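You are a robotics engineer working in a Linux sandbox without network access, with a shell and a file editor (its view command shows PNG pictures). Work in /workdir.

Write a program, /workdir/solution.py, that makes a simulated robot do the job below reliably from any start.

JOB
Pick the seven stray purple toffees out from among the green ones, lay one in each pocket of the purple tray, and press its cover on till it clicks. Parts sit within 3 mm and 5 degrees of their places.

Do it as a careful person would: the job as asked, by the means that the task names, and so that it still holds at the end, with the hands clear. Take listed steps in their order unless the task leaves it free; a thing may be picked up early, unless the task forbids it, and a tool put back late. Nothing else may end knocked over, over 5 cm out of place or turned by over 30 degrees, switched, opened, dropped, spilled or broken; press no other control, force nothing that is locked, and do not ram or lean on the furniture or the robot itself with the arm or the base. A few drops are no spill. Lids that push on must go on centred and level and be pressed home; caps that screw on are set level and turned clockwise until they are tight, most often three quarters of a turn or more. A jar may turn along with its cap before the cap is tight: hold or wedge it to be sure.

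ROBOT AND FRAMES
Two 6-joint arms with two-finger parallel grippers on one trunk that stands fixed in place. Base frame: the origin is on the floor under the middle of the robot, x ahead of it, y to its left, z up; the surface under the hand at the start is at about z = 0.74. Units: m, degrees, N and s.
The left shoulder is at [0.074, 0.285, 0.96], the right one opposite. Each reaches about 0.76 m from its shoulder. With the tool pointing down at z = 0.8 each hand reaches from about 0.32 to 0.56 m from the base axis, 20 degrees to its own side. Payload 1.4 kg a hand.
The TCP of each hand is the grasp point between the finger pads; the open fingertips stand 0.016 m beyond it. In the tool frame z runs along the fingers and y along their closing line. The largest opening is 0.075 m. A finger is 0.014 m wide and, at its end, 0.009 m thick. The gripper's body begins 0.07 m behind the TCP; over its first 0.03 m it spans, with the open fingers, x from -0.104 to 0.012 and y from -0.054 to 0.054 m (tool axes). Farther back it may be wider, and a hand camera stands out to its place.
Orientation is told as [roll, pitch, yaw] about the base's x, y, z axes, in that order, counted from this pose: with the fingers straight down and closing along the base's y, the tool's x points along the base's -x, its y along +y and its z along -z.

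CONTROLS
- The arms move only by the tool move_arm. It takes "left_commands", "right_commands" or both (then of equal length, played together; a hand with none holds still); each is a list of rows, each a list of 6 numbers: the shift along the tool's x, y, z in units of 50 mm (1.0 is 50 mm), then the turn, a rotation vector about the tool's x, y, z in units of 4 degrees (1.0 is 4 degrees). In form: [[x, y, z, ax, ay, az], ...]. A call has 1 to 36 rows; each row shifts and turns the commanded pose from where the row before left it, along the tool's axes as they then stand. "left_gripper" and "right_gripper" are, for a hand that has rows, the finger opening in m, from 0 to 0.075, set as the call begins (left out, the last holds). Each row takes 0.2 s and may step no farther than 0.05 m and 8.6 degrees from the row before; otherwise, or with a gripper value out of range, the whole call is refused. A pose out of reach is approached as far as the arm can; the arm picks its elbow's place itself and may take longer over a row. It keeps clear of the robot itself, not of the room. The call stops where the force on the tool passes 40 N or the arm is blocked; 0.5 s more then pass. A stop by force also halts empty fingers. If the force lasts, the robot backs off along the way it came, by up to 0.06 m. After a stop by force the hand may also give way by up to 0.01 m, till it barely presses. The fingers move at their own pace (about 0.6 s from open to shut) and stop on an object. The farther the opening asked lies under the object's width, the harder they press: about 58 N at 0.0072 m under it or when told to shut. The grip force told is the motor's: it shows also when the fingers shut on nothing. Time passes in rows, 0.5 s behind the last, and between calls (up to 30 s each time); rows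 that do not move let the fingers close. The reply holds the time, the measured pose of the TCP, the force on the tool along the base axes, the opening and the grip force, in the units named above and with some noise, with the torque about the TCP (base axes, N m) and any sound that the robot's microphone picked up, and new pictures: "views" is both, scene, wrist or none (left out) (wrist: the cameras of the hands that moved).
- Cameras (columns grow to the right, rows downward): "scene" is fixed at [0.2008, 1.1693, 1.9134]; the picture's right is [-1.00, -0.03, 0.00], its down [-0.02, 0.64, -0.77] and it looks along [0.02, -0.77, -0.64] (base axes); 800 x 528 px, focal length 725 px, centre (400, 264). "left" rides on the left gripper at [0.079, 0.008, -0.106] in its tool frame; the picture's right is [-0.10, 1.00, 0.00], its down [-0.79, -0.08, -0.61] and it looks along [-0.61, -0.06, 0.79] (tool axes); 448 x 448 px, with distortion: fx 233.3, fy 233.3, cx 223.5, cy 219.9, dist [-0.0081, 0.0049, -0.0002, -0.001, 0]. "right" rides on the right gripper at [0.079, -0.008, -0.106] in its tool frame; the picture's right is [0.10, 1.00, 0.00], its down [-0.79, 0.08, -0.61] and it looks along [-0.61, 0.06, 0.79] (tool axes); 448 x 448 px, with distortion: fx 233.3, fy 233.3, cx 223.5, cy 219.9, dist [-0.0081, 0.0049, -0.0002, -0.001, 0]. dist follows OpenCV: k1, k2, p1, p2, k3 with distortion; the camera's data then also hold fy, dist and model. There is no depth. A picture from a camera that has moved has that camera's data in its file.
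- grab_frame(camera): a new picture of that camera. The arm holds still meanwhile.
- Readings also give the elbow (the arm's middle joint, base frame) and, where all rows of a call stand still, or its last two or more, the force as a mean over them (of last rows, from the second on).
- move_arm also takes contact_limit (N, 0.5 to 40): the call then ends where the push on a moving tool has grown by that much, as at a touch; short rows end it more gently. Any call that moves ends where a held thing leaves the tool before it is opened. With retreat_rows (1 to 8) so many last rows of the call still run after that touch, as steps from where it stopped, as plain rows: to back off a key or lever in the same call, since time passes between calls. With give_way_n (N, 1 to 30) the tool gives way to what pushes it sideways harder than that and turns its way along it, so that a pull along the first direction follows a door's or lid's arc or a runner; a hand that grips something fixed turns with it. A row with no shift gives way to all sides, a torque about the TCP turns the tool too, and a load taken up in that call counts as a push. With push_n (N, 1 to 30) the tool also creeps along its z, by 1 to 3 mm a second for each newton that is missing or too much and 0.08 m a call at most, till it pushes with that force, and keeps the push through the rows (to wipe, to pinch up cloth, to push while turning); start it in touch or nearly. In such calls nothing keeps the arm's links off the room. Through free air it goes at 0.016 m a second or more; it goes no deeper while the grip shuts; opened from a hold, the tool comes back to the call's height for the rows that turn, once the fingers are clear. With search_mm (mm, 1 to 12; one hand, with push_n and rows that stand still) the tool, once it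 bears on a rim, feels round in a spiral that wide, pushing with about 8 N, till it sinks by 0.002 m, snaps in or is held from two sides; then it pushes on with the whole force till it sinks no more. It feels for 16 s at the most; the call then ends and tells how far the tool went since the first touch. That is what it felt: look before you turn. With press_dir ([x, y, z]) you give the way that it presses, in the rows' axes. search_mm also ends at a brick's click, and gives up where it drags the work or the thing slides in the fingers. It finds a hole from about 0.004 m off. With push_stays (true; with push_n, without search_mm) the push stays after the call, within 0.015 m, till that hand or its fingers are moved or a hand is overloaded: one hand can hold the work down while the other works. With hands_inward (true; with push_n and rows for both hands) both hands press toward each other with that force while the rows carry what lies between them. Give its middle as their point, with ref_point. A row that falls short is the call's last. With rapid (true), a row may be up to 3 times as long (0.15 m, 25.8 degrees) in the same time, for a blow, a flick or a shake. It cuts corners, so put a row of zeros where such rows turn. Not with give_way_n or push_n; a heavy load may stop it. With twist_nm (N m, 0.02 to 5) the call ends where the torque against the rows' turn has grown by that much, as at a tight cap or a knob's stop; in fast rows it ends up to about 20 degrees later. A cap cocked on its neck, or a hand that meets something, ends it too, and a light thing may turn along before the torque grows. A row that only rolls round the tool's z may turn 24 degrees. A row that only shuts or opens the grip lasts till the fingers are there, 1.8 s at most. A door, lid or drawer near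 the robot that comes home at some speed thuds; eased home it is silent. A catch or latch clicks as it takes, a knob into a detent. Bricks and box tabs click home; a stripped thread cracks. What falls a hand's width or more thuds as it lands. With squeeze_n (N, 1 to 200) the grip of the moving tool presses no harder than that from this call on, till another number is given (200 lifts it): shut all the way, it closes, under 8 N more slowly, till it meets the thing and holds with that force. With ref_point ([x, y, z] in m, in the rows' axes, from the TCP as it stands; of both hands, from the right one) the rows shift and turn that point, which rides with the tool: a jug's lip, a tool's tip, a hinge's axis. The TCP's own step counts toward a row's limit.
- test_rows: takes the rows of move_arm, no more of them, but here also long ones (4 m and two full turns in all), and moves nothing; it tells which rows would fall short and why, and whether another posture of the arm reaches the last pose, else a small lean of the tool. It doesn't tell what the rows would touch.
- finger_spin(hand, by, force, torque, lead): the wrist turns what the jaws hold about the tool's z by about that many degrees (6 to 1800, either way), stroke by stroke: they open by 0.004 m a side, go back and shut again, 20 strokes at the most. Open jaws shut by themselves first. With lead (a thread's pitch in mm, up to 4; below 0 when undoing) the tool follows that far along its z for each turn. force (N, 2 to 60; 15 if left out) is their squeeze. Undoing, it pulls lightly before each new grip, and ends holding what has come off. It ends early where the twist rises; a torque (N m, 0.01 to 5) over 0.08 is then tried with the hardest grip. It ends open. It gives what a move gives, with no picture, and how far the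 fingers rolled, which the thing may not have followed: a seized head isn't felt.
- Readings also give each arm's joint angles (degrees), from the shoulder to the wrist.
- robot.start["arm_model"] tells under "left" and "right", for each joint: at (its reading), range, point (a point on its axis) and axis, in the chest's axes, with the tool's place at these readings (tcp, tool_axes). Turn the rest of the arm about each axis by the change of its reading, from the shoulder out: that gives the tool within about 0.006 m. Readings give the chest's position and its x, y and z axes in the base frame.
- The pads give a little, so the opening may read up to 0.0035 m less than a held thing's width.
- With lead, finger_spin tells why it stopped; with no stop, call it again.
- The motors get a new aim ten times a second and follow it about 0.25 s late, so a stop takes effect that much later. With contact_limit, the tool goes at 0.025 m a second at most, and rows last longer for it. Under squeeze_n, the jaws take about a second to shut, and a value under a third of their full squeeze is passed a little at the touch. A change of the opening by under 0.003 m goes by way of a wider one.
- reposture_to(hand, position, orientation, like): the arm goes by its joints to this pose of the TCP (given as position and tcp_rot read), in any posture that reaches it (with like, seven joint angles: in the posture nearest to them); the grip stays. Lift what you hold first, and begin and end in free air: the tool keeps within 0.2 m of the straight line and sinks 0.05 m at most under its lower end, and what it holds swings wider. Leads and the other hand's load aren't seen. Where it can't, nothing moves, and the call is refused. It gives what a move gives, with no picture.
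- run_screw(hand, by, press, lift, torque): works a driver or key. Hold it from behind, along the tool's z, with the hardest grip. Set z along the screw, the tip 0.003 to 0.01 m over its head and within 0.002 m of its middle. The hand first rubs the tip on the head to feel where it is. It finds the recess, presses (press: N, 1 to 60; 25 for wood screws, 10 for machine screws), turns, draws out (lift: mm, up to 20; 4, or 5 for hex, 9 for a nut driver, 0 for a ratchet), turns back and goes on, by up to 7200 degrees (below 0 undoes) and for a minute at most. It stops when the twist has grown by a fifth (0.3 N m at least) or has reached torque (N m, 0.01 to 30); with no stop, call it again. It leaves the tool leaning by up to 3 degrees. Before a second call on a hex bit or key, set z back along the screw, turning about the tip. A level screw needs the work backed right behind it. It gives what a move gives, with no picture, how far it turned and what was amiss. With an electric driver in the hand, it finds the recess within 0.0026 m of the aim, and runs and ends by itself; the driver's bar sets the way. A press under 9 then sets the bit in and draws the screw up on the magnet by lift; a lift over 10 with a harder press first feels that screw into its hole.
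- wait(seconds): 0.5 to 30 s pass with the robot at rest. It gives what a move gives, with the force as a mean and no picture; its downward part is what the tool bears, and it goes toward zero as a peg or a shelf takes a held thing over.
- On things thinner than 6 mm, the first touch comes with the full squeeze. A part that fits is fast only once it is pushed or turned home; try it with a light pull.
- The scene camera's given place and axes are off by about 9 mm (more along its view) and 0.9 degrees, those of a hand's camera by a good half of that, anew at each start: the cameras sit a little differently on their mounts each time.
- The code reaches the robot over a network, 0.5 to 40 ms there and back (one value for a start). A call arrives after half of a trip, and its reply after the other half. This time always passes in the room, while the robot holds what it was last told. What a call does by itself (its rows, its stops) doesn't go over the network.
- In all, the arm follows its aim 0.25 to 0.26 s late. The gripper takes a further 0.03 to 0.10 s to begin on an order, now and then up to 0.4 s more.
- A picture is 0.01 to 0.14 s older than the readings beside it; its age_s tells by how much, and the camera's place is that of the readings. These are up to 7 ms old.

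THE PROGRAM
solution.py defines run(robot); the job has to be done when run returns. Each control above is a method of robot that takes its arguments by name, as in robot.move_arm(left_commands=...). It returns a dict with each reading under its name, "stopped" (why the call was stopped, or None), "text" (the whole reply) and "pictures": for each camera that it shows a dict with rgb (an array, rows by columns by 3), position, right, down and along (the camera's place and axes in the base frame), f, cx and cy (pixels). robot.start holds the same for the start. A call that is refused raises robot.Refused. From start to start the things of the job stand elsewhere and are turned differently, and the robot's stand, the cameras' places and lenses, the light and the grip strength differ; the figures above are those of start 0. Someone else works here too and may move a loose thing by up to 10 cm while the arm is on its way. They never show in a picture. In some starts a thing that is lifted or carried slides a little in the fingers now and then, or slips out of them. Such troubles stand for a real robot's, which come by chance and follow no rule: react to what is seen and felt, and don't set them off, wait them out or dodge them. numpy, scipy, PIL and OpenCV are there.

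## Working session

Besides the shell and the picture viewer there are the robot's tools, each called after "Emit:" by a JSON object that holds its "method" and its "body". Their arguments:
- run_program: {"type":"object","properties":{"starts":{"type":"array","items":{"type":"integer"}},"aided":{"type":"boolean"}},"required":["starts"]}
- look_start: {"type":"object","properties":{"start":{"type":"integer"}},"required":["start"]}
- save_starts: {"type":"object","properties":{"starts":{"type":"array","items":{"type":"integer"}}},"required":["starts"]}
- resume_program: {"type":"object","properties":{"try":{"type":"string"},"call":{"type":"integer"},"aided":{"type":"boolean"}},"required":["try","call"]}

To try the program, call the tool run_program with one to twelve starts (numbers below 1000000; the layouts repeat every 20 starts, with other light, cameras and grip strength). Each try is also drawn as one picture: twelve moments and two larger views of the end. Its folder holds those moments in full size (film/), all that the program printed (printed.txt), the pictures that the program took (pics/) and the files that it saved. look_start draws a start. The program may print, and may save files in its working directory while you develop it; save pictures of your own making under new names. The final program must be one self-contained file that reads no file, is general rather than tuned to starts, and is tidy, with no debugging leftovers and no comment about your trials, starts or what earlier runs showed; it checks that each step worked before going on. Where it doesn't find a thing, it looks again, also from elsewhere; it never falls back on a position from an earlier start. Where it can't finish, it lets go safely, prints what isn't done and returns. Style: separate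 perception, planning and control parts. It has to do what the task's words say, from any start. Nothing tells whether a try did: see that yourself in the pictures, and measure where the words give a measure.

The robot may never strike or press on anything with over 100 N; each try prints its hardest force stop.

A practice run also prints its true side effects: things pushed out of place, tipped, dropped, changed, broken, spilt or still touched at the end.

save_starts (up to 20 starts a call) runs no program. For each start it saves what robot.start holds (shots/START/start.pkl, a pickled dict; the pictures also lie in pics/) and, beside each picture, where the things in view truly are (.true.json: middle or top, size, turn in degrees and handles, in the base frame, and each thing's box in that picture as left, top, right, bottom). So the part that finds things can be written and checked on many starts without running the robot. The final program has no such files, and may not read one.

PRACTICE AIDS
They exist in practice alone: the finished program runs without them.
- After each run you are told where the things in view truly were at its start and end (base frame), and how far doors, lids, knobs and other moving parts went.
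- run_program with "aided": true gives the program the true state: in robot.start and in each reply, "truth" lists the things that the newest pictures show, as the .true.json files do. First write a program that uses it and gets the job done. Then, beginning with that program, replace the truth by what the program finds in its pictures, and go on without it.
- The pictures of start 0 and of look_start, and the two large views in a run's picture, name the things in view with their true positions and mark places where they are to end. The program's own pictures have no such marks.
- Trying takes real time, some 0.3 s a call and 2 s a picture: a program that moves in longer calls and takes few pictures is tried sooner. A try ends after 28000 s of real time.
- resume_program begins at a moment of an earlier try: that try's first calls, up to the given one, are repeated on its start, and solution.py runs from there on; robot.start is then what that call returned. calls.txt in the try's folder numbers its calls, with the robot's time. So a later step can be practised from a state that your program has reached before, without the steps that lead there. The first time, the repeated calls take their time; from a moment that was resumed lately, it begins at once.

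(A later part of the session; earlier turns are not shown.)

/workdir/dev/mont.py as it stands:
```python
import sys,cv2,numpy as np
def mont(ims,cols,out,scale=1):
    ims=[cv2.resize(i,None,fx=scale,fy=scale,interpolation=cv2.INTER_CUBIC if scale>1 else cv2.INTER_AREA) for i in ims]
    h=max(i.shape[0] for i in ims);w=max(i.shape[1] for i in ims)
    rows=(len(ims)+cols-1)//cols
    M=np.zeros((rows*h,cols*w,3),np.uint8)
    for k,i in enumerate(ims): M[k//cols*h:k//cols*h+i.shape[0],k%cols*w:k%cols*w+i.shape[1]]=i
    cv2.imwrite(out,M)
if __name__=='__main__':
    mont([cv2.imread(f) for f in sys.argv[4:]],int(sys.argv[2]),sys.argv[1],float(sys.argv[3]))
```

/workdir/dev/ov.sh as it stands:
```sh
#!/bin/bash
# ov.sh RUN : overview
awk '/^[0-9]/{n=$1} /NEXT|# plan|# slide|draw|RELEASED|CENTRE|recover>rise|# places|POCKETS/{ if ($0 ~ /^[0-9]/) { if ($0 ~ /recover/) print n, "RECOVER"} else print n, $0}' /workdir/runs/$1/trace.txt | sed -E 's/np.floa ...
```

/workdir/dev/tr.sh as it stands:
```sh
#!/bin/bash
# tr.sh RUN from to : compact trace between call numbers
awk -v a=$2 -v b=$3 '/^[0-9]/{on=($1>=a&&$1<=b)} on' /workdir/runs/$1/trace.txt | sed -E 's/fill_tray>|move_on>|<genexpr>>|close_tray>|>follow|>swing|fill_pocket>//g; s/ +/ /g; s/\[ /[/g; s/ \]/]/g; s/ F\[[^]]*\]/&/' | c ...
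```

```bash
cd /workdir; ls runs/020_start0 | head -30; cat runs/020_start0/printed.txt; echo; cat runs/020_start7/printed.txt; grep -n "CENTRE\|misfit\|RELEASED\|OFFSET\|POCKETS" runs/020_start0/trace.txt | cut -c1-150 | head -150
```

```text
calls.txt
film
film.png
log.pkl
map01.png
map02.png
map03.png
map04.png
map05.png
map06.png
map07.png
map08.png
map09.png
map10.png
pics
printed.txt
solution.py
trace.txt
Done.

Trying again: the hand won't settle over the pocket
Trying again: the tray has moved
Trying again: the tray has moved
Trying again: the tray has moved
Trying again: a toffee is gone
Trying again: a toffee is gone
Trying again: a toffee is gone
Done.
11:   # POCKETS [0, 1, 2, 3, 4, 5, 6] [] []
36:   # POCKETS [0, 1, 2, 3, 4, 5, 6] [] []
132:   # misfit [0.14 0.64 7.13] way -0.0 lean -14.61 tips 2.64
135:   # RELEASED 1
137:   # OFFSET 1 [-0.75 -0.75  0.75]
209:   # misfit [0.23 0.07 5.89] way 0.0 lean 0.13 tips 1.82
212:   # RELEASED 3
214:   # OFFSET 3 [-0.75  1.75  0.75]
269:   # misfit [-0.16 -0.99 10.16] way -180.0 lean 7.67 tips 1.89
272:   # RELEASED 4
274:   # OFFSET 4 [-0.25  2.5  -0.75]
340:   # misfit [ 0.12 -0.71  4.02] way -180.0 lean -15.03 tips 1.9
343:   # RELEASED 0
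345:   # OFFSET 0 [-2.    0.75  0.  ]
411:   # misfit [-0.24  0.32  7.77] way -180.0 lean -9.54 tips 1.64
414:   # RELEASED 2
416:   # OFFSET 2 [0.   0.25 5.25]
479:   # misfit [-0.73  0.46  7.35] way -180.0 lean -9.09 tips 2.01
482:   # RELEASED 5
484:   # OFFSET 5 [ 0.5  -0.25  0.75]
547:   # misfit [-0.47 -0.12  9.95] way 0.0 lean 24.19 tips 1.28
550:   # RELEASED 6
552:   # OFFSET 6 [-0.5   2.25  0.  ]
557:   # OFFSET 0 [-2.    0.5   0.75]
559:   # OFFSET 1 [-1.   -0.5   0.75]
561:   # OFFSET 2 [ 0.05 -0.25  3.  ]
563:   # OFFSET 3 [-1.25  1.74 -1.5 ]
565:   # OFFSET 4 [-0.51  2.    0.  ]
567:   # OFFSET 5 [ 0.5 -0.5  1.5]
569:   # OFFSET 6 [-0.25  1.25 -3.75]
570:   # POCKETS [] [0, 1, 2, 3, 4, 5, 6] []
572:   # CENTRE 1
577:   # OFFSET 1 [-1.25 -0.76  1.5 ]
581:   # OFFSET 1 [-0.75 -0.74  0.75]
586:   # OFFSET 1 [-0.75 -0.74  1.5 ]
590:   # OFFSET 1 [-0.75 -0.74  1.5 ]
595:   # OFFSET 1 [-0.75 -0.74  0.75]
600:   # OFFSET 1 [-1.74 -1.26  1.5 ]
605:   # OFFSET 1 [-1.99 -1.26  0.75]
610:   # OFFSET 1 [-1. -1.  0.]
615:   # OFFSET 1 [-0.5  -1.   -0.75]
621:   # OFFSET 1 [-0.49 -0.75  0.  ]
626:   # OFFSET 1 [-0.24 -0.75 -0.75]
631:   # OFFSET 1 [ 0.01 -0.75  0.  ]
636:   # OFFSET 1 [ 0.01 -0.5   0.  ]
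638:   # CENTRE 3
642:   # OFFSET 3 [-0.99  1.99  1.5 ]
646:   # OFFSET 3 [-0.74  1.99  0.75]
651:   # OFFSET 3 [-0.74  1.99  0.  ]
655:   # OFFSET 3 [-0.74  1.99  0.  ]
660:   # OFFSET 3 [-0.74  1.99  0.  ]
665:   # OFFSET 3 [-1.49  1.99  0.75]
670:   # OFFSET 3 [-1.24  1.5   0.75]
675:   # OFFSET 3 [-0.72  0.5  -0.75]
680:   # OFFSET 3 [-0.72  0.5  -0.75]
682:   # CENTRE 4
686:   # OFFSET 4 [-0.51  1.75  0.  ]
690:   # OFFSET 4 [-0.26  1.75 -0.75]
696:   # OFFSET 4 [-0.25  2.   -0.75]
700:   # OFFSET 4 [-0.25  2.   -0.75]
705:   # OFFSET 4 [-0.25  2.   -0.75]
710:   # OFFSET 4 [-0.25  2.   -1.5 ]
715:   # OFFSET 4 [-0.51  1.76 -0.75]
720:   # OFFSET 4 [-0.26  1.51 -0.75]
725:   # OFFSET 4 [0.22 0.   0.  ]
730:   # OFFSET 4 [0.22 0.   0.  ]
732:   # CENTRE 0
736:   # OFFSET 0 [-1.5   0.51  0.  ]
740:   # OFFSET 0 [-1.75  0.51  0.75]
745:   # OFFSET 0 [-1.75  0.26  0.75]
749:   # OFFSET 0 [-1.75  0.26  0.75]
754:   # OFFSET 0 [-1.75  0.26  0.75]
759:   # OFFSET 0 [-2.    0.75  0.  ]
764:   # OFFSET 0 [-1.75  0.5   0.  ]
769:   # OFFSET 0 [-0.75  0.75  0.  ]
774:   # OFFSET 0 [0.5  0.75 0.  ]
779:   # OFFSET 0 [0.5  0.25 0.  ]
784:   # OFFSET 0 [-0.25 -0.75  1.5 ]
786:   # CENTRE 6
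790:   # OFFSET 6 [-1.01  1.05 -1.5 ]
794:   # OFFSET 6 [-0.76  1.29  0.75]
800:   # OFFSET 6 [-0.76  1.04  0.75]
804:   # OFFSET 6 [-0.76  1.04  0.75]
809:   # OFFSET 6 [-0.76  1.04  3.  ]
814:   # OFFSET 6 [-0.51  1.06  0.  ]
820:   # OFFSET 6 [-0.51  1.06 -0.75]
825:   # OFFSET 6 [-1.51  1.07 -3.  ]
830:   # OFFSET 6 [-0.74  1.28 -0.75]
835:   # OFFSET 6 [-0.5   1.03  0.75]
840:   # OFFSET 6 [-0.49  0.78  0.75]
845:   # OFFSET 6 [-0.23  0.03  0.  ]
850:   # OFFSET 6 [-0.98 -0.47 -3.  ]
856:   # OFFSET 0 [-0.51 -0.5   1.5 ]
858:   # OFFSET 1 [-0.24 -0.5  -0.75]
860:   # OFFSET 2 [-0.4  -1.27  4.5 ]
862:   # OFFSET 3 [-0.98  0.01 -1.5 ]
864:   # OFFSET 4 [-0.28 -0.25  0.75]
866:   # OFFSET 5 [-1.47 -1.55  3.  ]
868:   # OFFSET 6 [-1.01 -0.97 -7.5 ]
869:   # POCKETS [] [0, 1, 2, 3, 4, 5, 6] []
871:   # CENTRE 2
876:   # OFFSET 2 [-0.44 -0.77  6.75]
880:   # OFFSET 2 [-0.47 -0.53  6.  ]
885:   # OFFSET 2 [-0.72 -0.55  6.  ]
889:   # OFFSET 2 [-0.72 -0.55  6.  ]
895:   # OFFSET 2 [-0.72 -0.55  6.  ]
900:   # OFFSET 2 [-1.94 -0.93  1.5 ]
906:   # OFFSET 2 [-0.44 -0.64  3.  ]
912:   # OFFSET 2 [-0.43 -0.89  3.75]
917:   # OFFSET 2 [-0.43 -0.89  3.  ]
919:   # CENTRE 6
923:   # OFFSET 6 [-1.22 -0.69  0.75]
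927:   # OFFSET 6 [-1.22 -0.69  0.75]
932:   # OFFSET 6 [-1.23 -0.44  0.  ]
936:   # OFFSET 6 [-1.23 -0.44  0.  ]
941:   # OFFSET 6 [-1.23 -0.44  0.75]
946:   # OFFSET 6 [-1.98 -0.45 -1.5 ]
951:   # OFFSET 6 [-1.48 -0.46 -1.5 ]
957:   # OFFSET 6 [-0.47 -0.24  0.  ]
962:   # OFFSET 6 [-0.97 -0.49  1.5 ]
967:   # OFFSET 0 [-0.51 -0.5   2.25]
969:   # OFFSET 1 [-0.49 -0.5  -1.5 ]
971:   # OFFSET 2 [ 0.07 -0.87  3.  ]
973:   # OFFSET 3 [-0.97  0.26 -1.5 ]
975:   # OFFSET 4 [-0.29  0.    0.75]
977:   # OFFSET 5 [-1.47 -1.55  3.  ]
979:   # OFFSET 6 [-0.72 -0.73 -5.25]
980:   # POCKETS [] [0, 1, 2, 3, 4, 5, 6] []
982:   # CENTRE 6
986:   # OFFSET 6 [-1.44 -0.41  0.  ]
990:   # OFFSET 6 [-1.19 -0.16  1.5 ]
995:   # OFFSET 6 [-1.18 -0.41  2.25]
999:   # OFFSET 6 [-1.18 -0.41  2.25]
1004:   # OFFSET 6 [-0.93 -0.4   2.25]
1009:   # OFFSET 6 [-1.18 -0.41  0.75]
1014:   # OFFSET 6 [-0.94 -0.16  0.75]
1020:   # OFFSET 6 [-1.44 -0.17 -3.  ]
1025:   # OFFSET 6 [-1.94 -0.14  0.  ]
1031:   # OFFSET 0 [-0.51 -0.5   3.  ]
1033:   # OFFSET 1 [-0.74 -0.49 -0.75]
1035:   # OFFSET 2 [-0.18 -0.88  2.25]
1037:   # OFFSET 3 [-0.98  0.01 -1.5 ]
1039:   # OFFSET 4 [-0.28 -0.25  0.  ]
1041:   # OFFSET 5 [-1.73 -1.32  2.25]
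1043:   # OFFSET 6 [-1.69 -0.39 -6.  ]
1044:   # POCKETS [] [0, 1, 2, 3, 4, 5, 6] []
```

```bash
cd /workdir; cat dev/off.py; cat dev/ed.py; cat dev/an24.py; cat dev/sim20.py
```

```text
import sys,pickle; sys.path.insert(0,'/workdir/dev')
from sol import *
from mont import mont
np.set_printoptions(suppress=True,linewidth=200,precision=2)
def load(run): return pickle.load(open(f'/workdir/runs/{run}/log.pkl','rb'))
class FakeRobot:
    def __init__(s,L): s.start=L[0][2]
def hand_at(L,i,side='right',h=None):
    h=h or Hand(FakeRobot(L),side); h.reply=L[i][2]; r=h.reading()
    h.eye.take(h.reply['pictures'][side],r,h.arm.bearing(r[:3,3])); return h
import sol,re
def mount_of(L,side):
    h=Hand(FakeRobot(L),side);ms=[]
    for i,(n,k,r,who) in enumerate(L):
        if "calibrate" in who and side+"_commands" in k and r.get("pictures"):
            hand_at(L,i,side,h);m=find_fingertips(h.eye.view,h.eye.mount,h.read('width'))
            if m is not None: ms.append(m)
    if ms: h.eye.mount=moved(ms[-2],gap(ms[-2],ms[-1])/2)
    return h
def trace_of(run):
    out={};cur=0
    for l in open(f'/workdir/runs/{run}/trace.txt'):
        if l[:1].isdigit(): cur=int(l.split()[0]);out[cur]=[]
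        else: out.setdefault(cur,[]).append(l.strip()[2:])
    return out
def nums(s): return [float(x) for x in re.findall(r'-?\d+\.?\d*(?:e-?\d+)?',s)]
def error_at(L,T,i,side):
    for j in range(i,0,-1):
        if side+'_commands' in L[j][1]:
            for l in T.get(j,[])[::-1]:
                if l.startswith('level') and l.endswith('True'): return np.array(nums(l)[-3:])*[DEG,DEG,MM]
    return np.zeros(3)
class Ed:
    def __init__(s,f): s.f='/workdir/dev/'+f; s.s=open(s.f).read()
    def rep(s,a,b,all=False):
        assert a in s.s,a
        s.s=s.s.replace(a,b) if all else s.s.replace(a,b,1)
    def between(s,a,b,new):
        i=s.s.index(a);j=s.s.index(b,i) if b else len(s.s)
        s.s=s.s[:i]+new+s.s[j:]
    def before(s,a,new): s.rep(a,new+a)
    def save(s): open(s.f,'w').write(s.s)
import sys,re,numpy as np
from off import *
def table(run):
    L=load(run);T=trace_of(run);grip=mis=plan=None
    for i in sorted(T):
        for l in T[i]:
            if l.startswith('plan') and 'None' not in l: plan=l
            if l.startswith('grip'): grip=nums(l); gi=i
            if l.startswith('misfit'): mis=nums(l); mi=i
            if l.startswith('released'):
                r=nums(l); rv=np.array(mis[3:]); P=rotation(rv*DEG)
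                flip=P[0,0]<0; tilt=np.arcsin(P[2,1])/DEG
                m=P@np.array(mis[:3]); m=m*([-1,-1,1] if flip else 1)
                # heading sign: toffee +y vs tool forward
                rot=np.array(L[i][2]['right_tcp_rot']); 
                sgn=1 if flip else -1   # tray yaw ~-90: tray +y = forward ; unflipped toffee +y = forward
                f=-sgn
                dh=(np.array(L[i][2]['right_position'])-L[mi][2]['right_position'])*1000
                ent=re.search(r'array\(\[(.*?)\]',plan).group(1).split(',')[0]
                print(run[4:],i,'along %5.1f z %4.1f tilt %5.1f entry %4s'%(grip[1]*f,grip[2],-tilt*f,ent),'hover %4.1f'%m[2],'pre',(m[:2]*f).round(1),'moved(right,fwd)',((np.array(r[:2])-m[:2])*f).round(1),'turn',r[2],'hand',dh.round(1),'w',L[mi][2]['right_width'])
for run in sys.argv[1:]: table(run)
import sys,time; sys.path.insert(0,'/workdir/dev')
from off import *
from kin import truth
sol.dbg=lambda *a:None
def P(t): return flat_pose(*t['centre'],np.radians(t['yaw']))
def bin_of(s):
    b=[t for t in truth(s) if 'bin' in t['name']]
    return flat_pose(*b[0]['centre'][:2],TABLE_Z,np.radians(b[0]['yaw'])) if b else None
def things(s,n): return [P(t) for t in truth(s) if t['name']==n]
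ref=[s for s in range(20) if bin_of(s) is not None]
def cluster(name):
    C=[]
    for s in ref:
        for t in things(s,name):
            t=inverse(bin_of(s))@t
            for c in C:
                if apart(c[0],t)<22*MM: c.append(t);break
            else: C.append([t])
    return [flat_pose(*np.mean([t[:3,3] for t in c],0),np.angle(np.mean([np.exp(2j*yaw_of(t)) for t in c]))/2) for c in C]
PU,GR=cluster('purple toffee'),cluster('green toffee')
GH=np.array([t['size'] for t in truth(0) if t['name']=='green toffee'][0])[:2]/2
def fitbin(s):
    b=bin_of(s)
    if b is not None: return b
    pts=np.array([t[:3,3] for t in things(s,'purple toffee')]); best=None
    for yaw in np.arange(-115,-65,.5)*DEG:
        b=flat_pose(0,0,TABLE_Z,yaw); q=transform(b,[p[:3,3] for p in PU]); b=shifted(b,*(pts.mean(0)-q.mean(0))[:2]); q=transform(b,[p[:3,3] for p in PU])
        e=np.linalg.norm(pts[:,None,:2]-q[None,:,:2],axis=2).min(1).sum()
        if best is None or e<best[0]: best=(e,b)
    return best[1]
class FakeEye:
    def __init__(s,boxes): s.boxes=boxes; s.view=type('v',(),{'soft':np.zeros((2,2,3))})
    def camera(s): return pose(pos=(0.3,0,1.))
    def from_above(s,im,centre,reach,z,cell):
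        span=np.arange(-round(reach/cell),round(reach/cell)+1)*cell; places=np.dstack(np.meshgrid(centre[0]+span,centre[1]+span)); b=np.ones(places.shape[:2])
        for f,h in s.boxes: b[beyond(f,h,with_z(places))<1*MM]=0
        b[places[...,0]<.16]=0
        return b,places
def desc(m): return f"{m.cost:.0f}(l{np.arcsin(-m.grip.tool[2,0])/DEG:.0f} t{rotvec(m.grip.tool[:3,:3].T@m.grip.entry[:3,:3])[0]/DEG:.0f} w{m.grip.opening/MM:.0f})"
def simulate(s):
    st=pickle.load(open(f'/workdir/shots/{s}/start.pkl','rb')); rob=type('R',(),{'start':st})
    R,Lh=Hand(rob,'right'),Hand(rob,'left'); B=fitbin(s)
    flat=lambda t:flat_pose(*t[:2,3],TABLE_Z,yaw_of(t))
    tray,cover=flat(things(s,'tasting tray')[0]),flat(things(s,'tray cover')[0])
    lying=lambda t:flat_pose(*t[:2,3],LYING_Z-TABLE_Z,yaw_of(t))
    pur=[lying(inverse(B)@t) for t in things(s,'purple toffee')]; gr=[inverse(B)@t for t in things(s,'green toffee')]
    gr+=[g for g in GR if all(apart(g,o)>25*MM for o in gr)]
    out=[]; empty=set(range(7))
    def pockets():
        poses=sorted((tray@SEATS[n] for n in empty),key=lambda p:p[0,3]); return [(80*(p[0,3]-poses[0][0,3]),p) for p in poses]
    pk=[p for _,p in pockets()]
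    if pk[0][0,3]<=PLATE_X+57*MM:
        d=plan_tray_draw(R,tray,pk,cover,min(PLATE_X+70*MM-pk[0][0,3],LONGEST_DRAW))
        if d: tray=shifted(tray,*d.shift*(1-HOOK_SLACK/np.linalg.norm(d.shift)))
        out.append(f"tray+{0 if not d else (np.linalg.norm(d.shift)-HOOK_SLACK)/MM:.0f}->{pockets()[0][1][0,3]/MM:.0f}")
    hid=[(B@t)[0,3] for t in pur if (B@t)[0,3]<PLATE_X+65*MM and not any(can_grip(h,shifted(B@t,x=-4*MM)) for h in (R,Lh))]
    if hid:
        for h in (R,Lh):
            d=plan_bin_draw(h,B,cover,min(PLATE_X+70*MM-min(hid),LONGEST_DRAW))
            if d: B=shifted(B,*d.shift*(1-HOOK_SLACK/np.linalg.norm(d.shift))); break
        out.append(f"bin {min(hid)/MM:.0f} {h.side[0]}+{0 if not d else (np.linalg.norm(d.shift)-HOOK_SLACK)/MM:.0f}")
    loose=[[t,0,'?ABCDEFG'[1+int(np.argmin([apart(t,p) for p in ORDER]))]] for t in pur]
    def sur(c,r,t=None): return Surroundings(FakeEye([(B@g,GH) for g in gr]+[(B@o[0],TOFFEE_HALF[:2]) for o in loose]),B,tray,c,r,t)
    for it in range(25):
        if not loose: break
        loose.sort(key=lambda o:(o[1],R.arm.distance((B@o[0])[:3,3]))); o=loose[0]; t=B@o[0]; turn=o[1]; o[1]+=1
        seen=sur(t[:3,3],.11,t); grips=ranked_grips(t,seen)
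        def direct(most):
            m=can_grip(R,t) and plan_move(R,t,grips,pockets())
            if m and m.cost<=most:
                empty.remove(min(empty,key=lambda n:apart(tray@SEATS[n],m.place))); loose.pop(0); out.append(o[2]+desc(m)); return True
        def relay(h,most):
            if not can_grip(h,t): return
            w=sur(transform(B,(.02,0,.012)),.17); pl=clear_places(w,R,B,pockets())
            m=pl and plan_move(h,t,grips,[(c,B@p) for c,p in pl],lambda tool:w.room(finger_points(tool,RELEASE_OPENING))>-MM and w.clears_stand(body_points(tool,RELEASE_OPENING)))
            if m and m.cost<=2*most: o[0],o[1]=inverse(B)@m.place,0; out.append(o[2]+'>'+h.side[0].upper()+desc(m)); return True
        def slide(h):
            d=presses_on(h,t) and plan_slide(h,seen,(R,Lh))
            if d: o[0]=inverse(B)@shifted(t,*d.shift); out.append(f"{o[2]}~{h.side[0]}{d.shift/MM}"); return True
        g=lambda m:[partial(direct,m),partial(relay,Lh,m),partial(relay,R,m)]; sl=[partial(slide,R),partial(slide,Lh)]
        if turn==0: direct(16)
        elif not any(f() for f in (sl+g(60) if turn%3==0 else g(24)+sl+g(60))): out.append(o[2]+'!NONE')
    cg=plan_cover_grip(R,cover,tray)
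    print(s,' '.join(out),'| cover',cg and (round(np.arcsin(-cg.tool[2,0])/DEG),cg.opening),'LEFT' if loose else '',flush=True)
ORDER=[min(PU,key=lambda p:np.linalg.norm(p[:2,3]-q)) for q in ((-.07,.07),(.04,.09),(-.12,0),(-.02,0),(.11,0),(-.08,-.08),(.07,-.08))]
if __name__=='__main__':
    if len(sys.argv)<2:
        print([(p[:2,3]/MM).round().tolist() for p in ORDER],len(PU),len(GR),GH)
    for s in (map(int,sys.argv[1:]) if len(sys.argv)>1 else range(20)):
        t=time.time(); simulate(s)
```

```bash
cd /workdir; tail -5 runs/020_start0/calls.txt; for s in 0 3 17; do grep -n "tray draw" runs/020_start$s/trace.txt | head -2; done; dev/tr.sh 020_start0 10 42 200; echo; dev/tr.sh 020_start17 14 46 200
```

```text
536 652.7 s move_arm
537 654.1 s move_arm
538 654.8 s move_arm
539 656.1 s move_arm
540 656.8 s move_arm
15:   # tray draw [31.55  7.65]
14:   # tray draw [42.03 -1.4 ]
23:   # tray draw [40.75 -4.5 ]
11 15.2 persist>inspect_tray>look_at r [0.3067, -0.2925, 0.8695] [2.2, 17.3, 2.5] F[0.6, -0.7, -0.8] w0.005 g0.1 
 # level match_tray 1 [264.24 -291.94 740.] -76.37 346 370 [-2.96 -2.53 -4.66] True
 # POCKETS [0, 1, 2, 3, 4, 5, 6] [] []
 # toffees []
13 18.2 persist>draw_tray_out>locate_cover>look_at r [0.4973, -0.3017, 0.9053] [2.8, -7.4, -0.3] F[-2.1, 0.7, -0.3] w0.005 g0.0 
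 # cover [486.15 -277.07 732.11] [-0.22 -0.75] 100.77 0.68
 # tray draw [31.55 7.65]
15 21.5 persist>draw_tray_out r [0.3118, -0.2796, 0.8165] [3.4, 2.5, 13.2] F[0.7, -0.3, 0.0] w0.0018 g0.1 
16 22.2 persist>draw_tray_out r [0.3118, -0.2796, 0.8165] [3.4, 2.5, 13.2] F[2.2, -0.4, -0.6] w0.0018 g0.1 
 # level match_tray 1 [264.82 -293.12 740.] -75.81 260 370 [-2.23 -2.15 -1.78] True
18 24.3 persist>draw_tray_out>go r [0.3148, -0.2793, 0.782] [2.7, 1.6, 14.0] F[-0.5, 0.1, 1.0] w0.0018 g0.1 
 # level match_tray 1 [264.49 -293.38 740.] -75.77 238 370 [-2.03 -2.22 -1.72] True
 # steer [-1.46 -1.7 -17.08 -0.39 0.17 0.25]
20 26.3 persist>draw_tray_out>steer>nudge r [0.3124, -0.2812, 0.7636] [2.5, 2.1, 14.3] F[-1.5, -0.6, 1.2] w0.0018 g0.1 
21 27.1 persist>draw_tray_out>steer>nudge r [0.3125, -0.2812, 0.7636] [2.5, 2.0, 14.3] F[-0.8, -0.2, 0.1] w0.0018 g0.0 
 # level match_tray 1 [264.04 -293.91 740.] -75.92 210 370 [-2.08 -2.24 -1.89] True
 # steer [0.43 -0.45 1.49 -0.02 -0.16 -0.17]
22 29.1 persist>draw_tray_out>draw>nudge r [0.3265, -0.278, 0.7645] [2.9, 5.8, 14.6] F[-2.9, -1.5, 0.1] w0.0018 g0.5 
24 31.2 persist>draw_tray_out>draw>nudge r [0.3346, -0.2756, 0.766] [3.0, 7.9, 14.7] F[-4.1, -1.8, 0.4] w0.0018 g0.0 
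26 33.7 persist>draw_tray_out>draw>nudge r [0.3325, -0.2767, 0.7622] [2.2, 2.7, 14.5] F[1.8, 1.2, 0.2] w0.0018 g0.0 
28 35.8 persist>draw_tray_out>rise r [0.3326, -0.2775, 0.8241] [2.1, 2.4, 14.4] F[-1.6, 0.1, -2.3] w0.0018 g0.1 
31 38.4 persist>draw_tray_out>inspect_tray>look_at r [0.329, -0.2875, 0.8658] [2.2, 16.8, 3.8] F[-1.6, -0.6, -0.9] w0.0035 g0.1 
 # level match_tray 1 [284.88 -288.87 740.] -76.39 174 370 [-2.99 -2.61 -4.69] False
33 40.3 persist>draw_tray_out>inspect_tray>locate_tray>look_at r [0.3272, -0.2884, 0.9169] [2.2, 17.4, 3.6] F[0.1, 0.1, -0.2] w0.0035 g0.0 
 # level match_tray 1 [271.55 -292.22 740.] -76.33 349 370 [-3.13 -2.26 -5.06] True
35 43.1 persist>draw_tray_out>inspect_tray>look_at r [0.3254, -0.2916, 0.8654] [3.1, 22.2, 3.1] F[-0.6, 0.7, 0.5] w0.0035 g0.1 
 # level match_tray 1 [271.87 -291.3 740.] -76.63 344 370 [-3.25 -2.35 -5.98] True
 # POCKETS [0, 1, 2, 3, 4, 5, 6] [] []
 # toffees []
37 46.5 persist>survey>locate_bin>look_at r [0.3062, -0.0485, 0.9229] [3.4, 2.8, 46.8] F[0.4, 0.9, -0.5] w0.0035 g0.1 
 # bin score 27.75
 # toffees [([230, -45, 751], 0.83), ([327, -71, 749], 1.0), ([289, 62, 750], 0.94), ([198, 99, 749], 1.0), ([279, 164, 748], 0.94), ([357, 139, 746], 0.75), ([400, 30, 749], 0.67)]
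 # level match_bin 8 [302.48 44.49 740.] -75.81 65 136 [-2.78 -2.48 -5.65] True
 # bin score 33.7
 # toffees [([229, -44, 752], 0.83), ([288, 63, 752], 0.94), ([327, -69, 749], 1.0), ([197, 100, 752], 1.0), ([279, 165, 750], 0.94), ([356, 140, 748], 0.75), ([399, 31, 750], 0.64)]
 # level match_bin 8 [302.52 44.55 740.] -75.82 65 136 [-2.77 -2.5 -5.69] True
 # toffees [([229, -44, 752], 0.83), ([327, -69, 749], 1.0), ([197, 100, 752], 1.0), ([288, 63, 752], 0.92), ([279, 165, 750], 0.94), ([356, 140, 748], 0.75), ([399, 31, 750], 0.64)]
39 54.5 persist>draw_bin_out>locate_cover>look_at r [0.4965, -0.303, 0.9065] [2.7, -7.7, -0.4] F[-1.6, 0.0, -0.3] w0.0035 g0.1 
 # cover [485.9 -275.46 730.75] [-0.1 -0.72] 100.98 0.67
40 57.3 persist>draw_bin_out>look_into_bin>look_at>work_with r [0.3226, -0.3807, 0.9552] [3.3, 1.4, 0.1] F[4.9, -0.4, 1.4] w0.0035 g0.1 
42 60.4 persist>draw_bin_out>look_into_bin>look_at>work_with l [0.3195, 0.1513, 0.9515] [0.2, -9.8, -30.2] F[-0.9, 0.8, 0.8] w0.0752 g0.1 

15 20.5 persist>inspect_tray>look_at r [0.2787, -0.2375, 0.8587] [0.3, 21.9, 15.6] F[-0.8, -0.4, 0.1] w0.0048 g0.1 
 # level match_tray 1 [231.02 -252.28 740.] -96.54 299 370 [-0.26 -2.24 -6.54] True
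 # POCKETS [0, 1, 2, 3, 5, 6] [] [4]
17 22.6 persist>inspect_tray>look_at r [0.2894, -0.2024, 0.8808] [0.6, 7.6, 22.5] F[1.6, 0.0, 0.3] w0.0048 g0.0 
 # level match_tray 1 [227.92 -253.3 740.] -96.3 247 370 [-1.82 -2.09 -4.23] True
 # POCKETS [0, 1, 2, 3, 4, 5, 6] [] []
 # toffees []
19 25.9 persist>draw_tray_out>locate_cover>look_at r [0.4983, -0.2988, 0.8953] [1.7, -8.1, -0.4] F[0.5, -1.3, 0.4] w0.0048 g0.0 
20 26.6 persist>draw_tray_out>locate_cover>look_at r [0.4983, -0.2988, 0.8953] [1.7, -8.1, -0.4] F[0.5, -0.3, 0.4] w0.0048 g0.0 
 # cover [457.86 -298. 734.39] [0.96 -0.11] 60.48 0.62
 # tray draw [40.75 -4.5]
22 30.3 persist>draw_tray_out r [0.2765, -0.2585, 0.8171] [1.2, 2.9, -6.1] F[0.9, 0.3, 0.0] w0.0024 g0.1 
 # level match_tray 1 [233.94 -249.78 740.] -96.21 266 370 [-1.63 -1.99 -3.] True
24 32.3 persist>draw_tray_out>go r [0.2841, -0.2559, 0.7827] [1.3, 2.4, -6.2] F[0.9, 0.5, 0.4] w0.0024 g0.1 
 # level match_tray 1 [233.32 -249.23 740.] -96.21 230 370 [-1.65 -2.05 -2.95] True
 # steer [-0.67 1.22 -16.55 -0.33 0.09 0.01]
26 34.3 persist>draw_tray_out>steer>nudge r [0.2834, -0.2531, 0.7657] [1.0, 2.5, -6.1] F[0.7, -0.9, -0.2] w0.0024 g0.1 
 # level match_tray 1 [233. -248.97 740.] -96.26 223 370 [-1.54 -2.07 -2.9] True
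 # steer [-0.3 -1.37 0.4 -0.18 -0.03 -0.14]
27 36.8 persist>draw_tray_out>draw>nudge r [0.3013, -0.2571, 0.7665] [0.1, 7.1, -6.5] F[-3.9, 1.0, -0.5] w0.0024 g0.0 
29 39.0 persist>draw_tray_out>draw>nudge r [0.3159, -0.2583, 0.768] [-0.2, 8.9, -6.5] F[-4.9, 1.0, 2.1] w0.0024 g0.0 
31 41.7 persist>draw_tray_out>draw>nudge r [0.3133, -0.2576, 0.7643] [1.1, 3.4, -6.2] F[2.7, -0.3, 0.8] w0.0024 g0.1 
33 43.7 persist>draw_tray_out>rise r [0.3144, -0.2583, 0.826] [1.2, 2.9, -6.2] F[-3.8, 0.2, -0.5] w0.0024 g0.0 
37 47.2 persist>draw_tray_out>inspect_tray>look_at r [0.3023, -0.2392, 0.8579] [1.7, 16.9, 13.3] F[-1.1, -0.1, -0.1] w0.0029 g0.0 
 # level match_tray 1 [262.53 -254.31 740.] -96.7 171 370 [-0.69 -2.41 -5.53] False
39 49.0 persist>draw_tray_out>inspect_tray>locate_tray>look_at r [0.3018, -0.2404, 0.9098] [1.8, 17.4, 13.3] F[-0.3, 0.1, -1.1] w0.0029 g0.0 
 # level match_tray 1 [248.74 -253.85 740.] -96.85 345 370 [-0.71 -2.13 -5.93] True
41 51.6 persist>draw_tray_out>inspect_tray>look_at r [0.2983, -0.2376, 0.8577] [1.0, 22.0, 14.0] F[0.5, 0.1, 0.6] w0.0029 g0.2 
 # level match_tray 1 [248.39 -253.41 740.] -96.72 328 370 [-0.19 -2.27 -6.58] True
 # POCKETS [0, 1, 2, 3, 5, 6] [] [4]
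43 53.7 persist>draw_tray_out>inspect_tray>look_at r [0.3073, -0.2029, 0.8802] [0.5, 7.7, 20.6] F[-0.2, -0.1, -0.5] w0.0029 g0.1 
 # level match_tray 1 [245.08 -254.67 740.] -96.64 253 370 [-1.69 -2. -3.87] True
 # POCKETS [0, 1, 2, 3, 4, 5, 6] [] []
 # toffees []
45 56.6 persist>survey>locate_bin>look_at r [0.2815, -0.011, 0.917] [1.5, 1.6, 52.9] F[-1.7, -1.7, -0.3] w0.0029 g0.1 
 # bin score 26.46
 # toffees [([290, -85, 752], 0.97), ([203, -32, 753], 0.89), ([387, -9, 752], 0.94), ([290, 53, 755], 0.81), ([213, 114, 757], 0.89), ([310, 157, 750], 0.56)]
 # level match_bin 7 [299.62 29.36 740.] -91.96 60 136 [-2.52 -1.47 -5.69] True
 # bin score 29.34
 # toffees [([290, -88, 751], 0.97), ([388, -12, 751], 0.94), ([204, -34, 751], 0.89), ([291, 51, 752], 0.83), ([214, 112, 752], 0.89), ([310, 154, 746], 0.58)]
 # level match_bin 7 [299.86 29.12 740.] -91.94 60 136 [-2.58 -1.44 -5.57] True
 # toffees [([290, -88, 752], 1.0), ([204, -34, 751], 0.92), ([291, 51, 752], 0.83), ([388, -12, 752], 0.94), ([214, 112, 752], 0.89), ([311, 153, 746], 0.58)]
```

View /workdir/runs/020_start0/film.png

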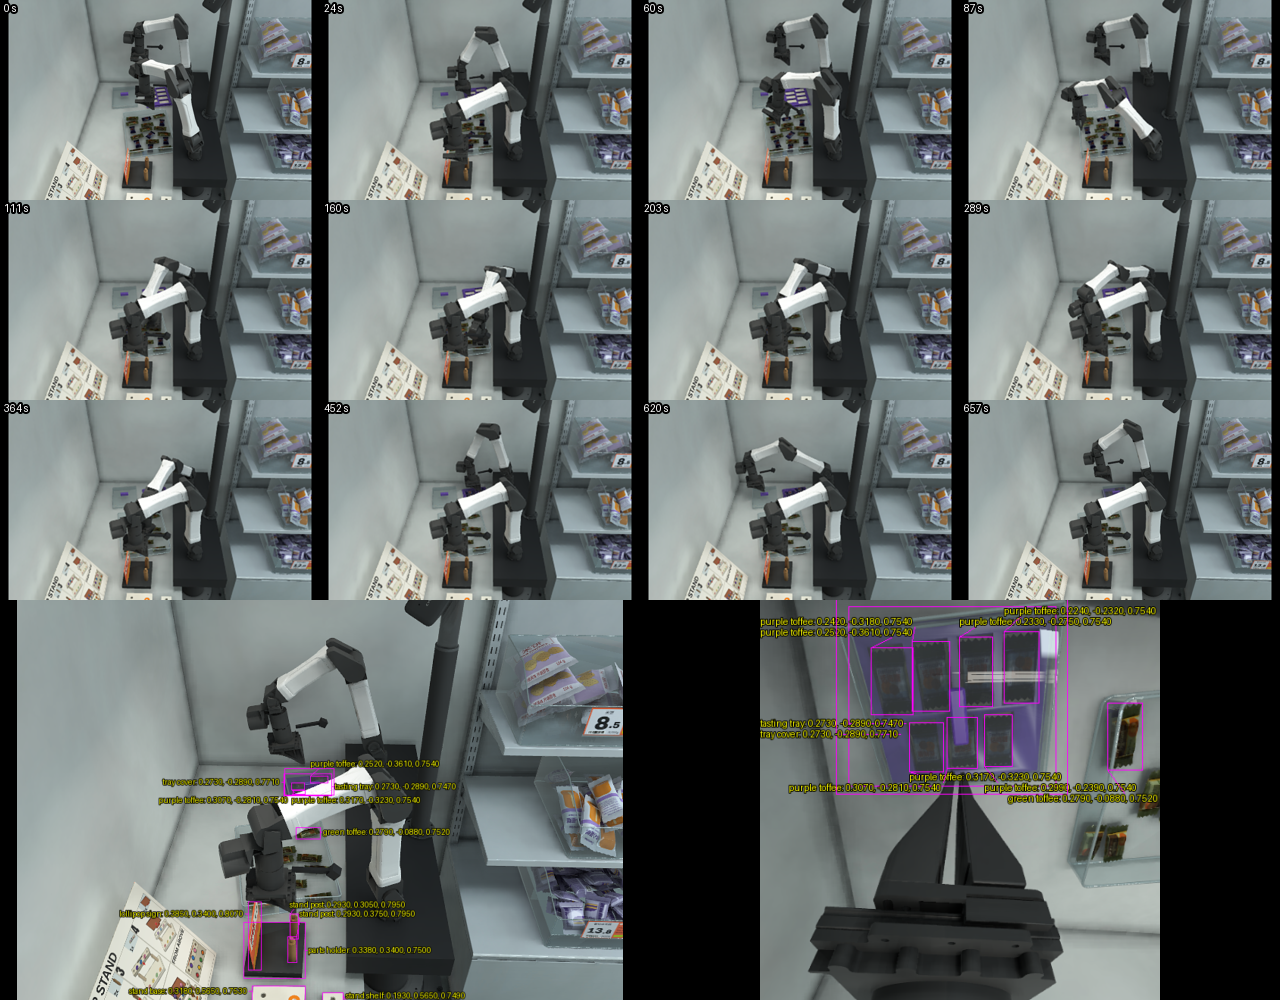

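```bash
cd /workdir; dev/ov.sh 020_start7 130; grep -n "False" runs/020_start7/trace.txt | cut -c1-140
```

```text
10 POCKETS [0, 1, 2, 3, 4, 5] [] [6]
12 POCKETS [0, 1, 2, 3, 4, 5, 6] [] []
20 NEXT [233.53 -279.72 752.42] 165.17 0
23 plan right 74 16 cost 8.1 grip 8.1 w 0.042 lean 8 tilt -5 wall 4.3 nb 6.0
74 RECOVER
90 POCKETS [1, 2, 3, 4, 5, 6] [] [0]
92 POCKETS [0, 1, 2, 3, 4, 5, 6] [] []
94 NEXT [231.71 -278.14 751.77] 165.07 0
97 plan right 71 16 cost 9.2 grip 9.2 w 0.038 lean 8 tilt -5 wall 4.4 nb 11.1
141 RELEASED 0
142 NEXT [245.33 -134.27 753.84] 169.05 0
145 plan right 49 16 cost 6.5 grip 6.5 w 0.042 lean -0 tilt -9 wall 8.0 nb 3.7
176 RELEASED 1
177 NEXT [309.37 -329.69 750.98] 94.05 0
180 plan right 79 16 cost 15.0 grip 15.0 w 0.035500000000000004 lean 8 tilt 14 wall 4.9 nb 3.8
210 RELEASED 2
211 NEXT [323.71 -192.72 752.24] 130.93 0
214 plan right 60 16 cost 4.0 grip 4.0 w 0.042 lean 8 tilt 0 wall 40.6 nb 4.4
248 RELEASED 3
249 NEXT [333.3 -130.27 750.34] 165.54 0
252 plan right 13 16 cost 12.1 grip 12.1 w 0.042 lean 24 tilt 0 wall 4.9 nb 7.9
283 RELEASED 4
284 NEXT [407.05 -250.98 750.29] -0.05 0
287 plan right 86 16 cost 6.3 grip 6.3 w 0.042 lean -10 tilt 14 wall 5.1 nb 4.6
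315 RELEASED 5
316 NEXT [406.26 -135.4 750.13] 6.1 0
320 plan right 55 16 cost 1.1 grip 1.1 w 0.042 lean -10 tilt 0 wall 8.5 nb 4.5
351 RELEASED 6
355 POCKETS [] [0, 1, 2, 3, 4, 5, 6] [0]
358 POCKETS [] [0, 1, 2, 3, 4, 5, 6] []
358 CENTRE 0
376 CENTRE 1
400 CENTRE 2
426 CENTRE 3
449 CENTRE 4
458 RECOVER
458 CENTRE 2
482 CENTRE 4
494 RECOVER
494 CENTRE 4
505 RECOVER
107:   # level match_tray 1 [ 329.41 -535.17  740.  ] -66.28 65 370 [ 1.88  1.47 -1.91] False
115:   # level match_tray 1 [ 328.11 -532.92  740.  ] -66.4 59 370 [ 1.8  1.4 -2. ] False
469:   # level match_tray 1 [ 333.79 -542.76  740.  ] -66.16 61 370 [ 0.01  0.69 -0.61] False
```

```bash
cd /workdir; dev/tr.sh 020_start7 40 80 190
```

```text
41 59.6 persist>pick>rise r [0.2306, -0.2817, 0.8322] [-0.6, -7.7, 75.3] F[0.0, 0.8, -0.7] w0.0304 g18.6 
 # held 0.94 0.83 0.83
42 62.7 persist>put_in_pocket r [0.2305, -0.3153, 0.8365] [1.5, -2.7, 0.6] F[2.6, -1.3, -0.1] w0.0304 g18.2 [('right hand out of reach, approached as far as the arm can', "row 12 (row 12: th
45 64.8 persist>put_in_pocket r [0.2303, -0.3156, 0.8365] [1.5, -2.7, 0.4] F[0.1, -0.1, -0.4] w0.0304 g19.1 
 # level match_tray 1 [325.85 -540.59 740.] -66.18 144 370 [0.64 1. 0.28] True
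46 65.7 persist>put_in_pocket>go r [0.2303, -0.3156, 0.8365] [1.5, -2.7, 0.4] F[0.0, -0.8, 0.5] w0.0304 g19.1 [('right hand out of reach, approached as far as the arm can', "row 1 (row 1: th
47 66.4 persist>put_in_pocket>go r [0.2303, -0.3156, 0.8365] [1.5, -2.7, 0.4] F[-0.7, -0.5, -0.5] w0.0304 g18.4 
 # level match_tray 1 [325.78 -540.48 740.] -66.17 145 370 [0.65 0.99 0.3] True
 # steer [32.26 -179.98 -57.54 -9.18 -0.15 -156.46]
48 67.3 persist>put_in_pocket>steer>nudge r [0.2303, -0.3156, 0.8366] [1.5, -2.7, 0.4] F[-0.4, 0.1, -0.3] w0.0304 g18.7 [('right hand out of reach, approached as far as the arm can', "row 1 
49 68.0 persist>put_in_pocket>steer>nudge r [0.2304, -0.3156, 0.8366] [1.5, -2.7, 0.4] F[-0.4, 0.2, -0.2] w0.0304 g18.4 
 # level match_tray 1 [325.77 -540.38 740.] -66.2 145 370 [0.67 0.99 0.25] True
 # steer [32.17 -179.85 -57.58 -9.18 -0.12 -156.49]
50 68.8 persist>put_in_pocket>steer>nudge r [0.2304, -0.3156, 0.8366] [1.5, -2.7, 0.4] F[-0.4, 0.2, -1.4] w0.0304 g18.5 [('right hand out of reach, approached as far as the arm can', "row 1 
51 69.5 persist>put_in_pocket>steer>nudge r [0.2304, -0.3156, 0.8366] [1.5, -2.7, 0.4] F[0.0, -0.2, -0.4] w0.0304 g18.7 
 # level match_tray 1 [325.67 -540.3 740.] -66.22 143 370 [0.67 0.99 0.24] True
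 # steer [32.09 -179.75 -57.58 -9.19 -0.11 -156.5]
 # level match_tray 1 [325.66 -540.29 740.] -66.22 143 370 [0.67 1. 0.24] True
 # steer [32.09 -179.74 -65.58 -9.19 -0.11 -156.51]
52 70.4 persist>put_in_pocket>steer>nudge r [0.2304, -0.3156, 0.8366] [1.5, -2.7, 0.4] F[-0.6, -0.2, 0.0] w0.0304 g18.8 [('right hand out of reach, approached as far as the arm can', "row 1 
53 71.2 persist>put_in_pocket>steer>nudge r [0.2304, -0.3156, 0.8366] [1.5, -2.7, 0.4] F[-0.2, -0.1, -1.2] w0.0304 g18.9 
 # level match_tray 1 [325.84 -540.45 740.] -66.17 145 370 [0.66 0.98 0.35] True
 # steer [32.23 -179.96 -65.69 -9.16 -0.13 -156.45]
54 72.0 persist>put_in_pocket>steer>nudge r [0.2304, -0.3156, 0.8366] [1.5, -2.7, 0.4] F[-0.6, 0.0, -0.3] w0.0304 g19.2 [('right hand out of reach, approached as far as the arm can', "row 1 
55 72.7 persist>put_in_pocket>steer>nudge r [0.2305, -0.3156, 0.8366] [1.5, -2.7, 0.4] F[-0.8, 0.1, 0.3] w0.0304 g18.8 
 # level match_tray 1 [325.94 -540.44 740.] -66.16 146 370 [0.66 0.97 0.37] True
 # steer [32.21 -179.96 -65.71 -9.15 -0.13 -156.44]
 # level match_tray 1 [325.95 -540.43 740.] -66.16 146 370 [0.66 0.97 0.36] True
 # steer [32.22 -179.95 -65.7 -9.14 -0.13 -156.44]
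56 73.7 persist>put_in_pocket>steer>nudge r [0.2305, -0.3156, 0.8366] [1.5, -2.7, 0.4] F[-0.6, 0.5, -0.9] w0.0304 g18.7 [('right hand out of reach, approached as far as the arm can', "row 1 
57 74.4 persist>put_in_pocket>steer>nudge r [0.2305, -0.3156, 0.8366] [1.5, -2.7, 0.3] F[-0.2, -0.2, -0.3] w0.0304 g18.5 
 # level match_tray 1 [325.47 -540.56 740.] -66.29 146 370 [0.66 0.98 0.38] True
 # steer [31.84 -179.94 -65.72 -9.16 -0.12 -156.47]
58 75.2 persist>put_in_pocket>steer>nudge r [0.2305, -0.3157, 0.8367] [1.5, -2.7, 0.3] F[-0.4, -0.2, -0.2] w0.0304 g18.8 [('right hand out of reach, approached as far as the arm can', "row 1
59 75.9 persist>put_in_pocket>steer>nudge r [0.2305, -0.3157, 0.8367] [1.5, -2.7, 0.3] F[-0.7, -0.1, -1.2] w0.0304 g18.6 
 # level match_tray 1 [325.62 -540.8 740.] -66.23 147 370 [0.65 0.98 0.43] True
 # steer [31.95 -180.15 -65.87 -9.16 -0.14 -156.41]
60 76.8 persist>rise r [0.2305, -0.3157, 0.8367] [1.5, -2.7, 0.3] F[-0.4, -0.1, -0.4] w0.0304 g18.8 
63 80.8 persist>locate_tray>look_at r [0.338, -0.5485, 0.9265] [-0.7, 3.8, -42.6] F[-1.3, 1.2, 0.4] w0.0304 g18.4 
 # level match_tray 1 [335.4 -534.5 740.] -66.32 299 370 [1.83 0.18 -2.74] True
65 86.4 persist>put_in_pocket r [0.2706, -0.4894, 0.8263] [1.5, -10.0, -156.9] F[0.6, -1.1, -0.4] w0.0304 g18.9 
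 # held 0.91 0.81 0.78
 # level match_tray 1 [329.41 -535.17 740.] -66.28 65 370 [1.88 1.47 -1.91] False
66 87.3 persist>rise r [0.2703, -0.4882, 0.836] [1.5, -10.0, -156.8] F[0.2, 0.4, -2.5] w0.0304 g18.4 
69 92.7 persist>locate_tray>look_at r [0.3458, -0.5429, 0.9284] [-2.5, 4.5, -41.6] F[-2.2, 1.7, -0.9] w0.0304 g18.6 
70 93.4 persist>locate_tray>look_at r [0.3458, -0.5429, 0.9284] [-2.5, 4.5, -41.6] F[-1.4, 0.7, -1.2] w0.0304 g18.9 
 # level match_tray 1 [336.45 -532.56 740.] -66.11 303 370 [1.79 0.24 -2.56] True
72 99.1 persist>put_in_pocket r [0.2711, -0.4875, 0.8262] [1.6, -10.1, -156.5] F[0.1, 0.4, -0.9] w0.0304 g18.8 
73 99.8 persist>put_in_pocket r [0.2713, -0.4876, 0.8261] [1.6, -10.0, -156.5] F[0.4, 0.4, -1.0] w0.0304 g18.7 
 # held 0.91 0.81 0.77
 # level match_tray 1 [328.11 -532.92 740.] -66.4 59 370 [1.8 1.4 -2.] False
74 100.7 persist>recover>rise r [0.2702, -0.4873, 0.8296] [1.8, -10.0, -156.6] F[0.4, -0.2, -1.2] w0.0304 g18.7 
76 108.0 persist>recover r [0.2287, -0.2995, 0.8341] [1.0, -3.9, 46.9] F[1.3, 0.8, -0.7] w0.0304 g18.0 
78 110.0 persist>recover r [0.2314, -0.2832, 0.8311] [0.0, -5.9, 74.3] F[-0.3, 0.3, -2.2] w0.0304 g18.1 
80 111.7 persist>recover>set_down>go r [0.2333, -0.2829, 0.7888] [-0.5, -6.1, 74.6] F[-0.1, -0.2, 2.1] w0.0304 g18.8 
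```

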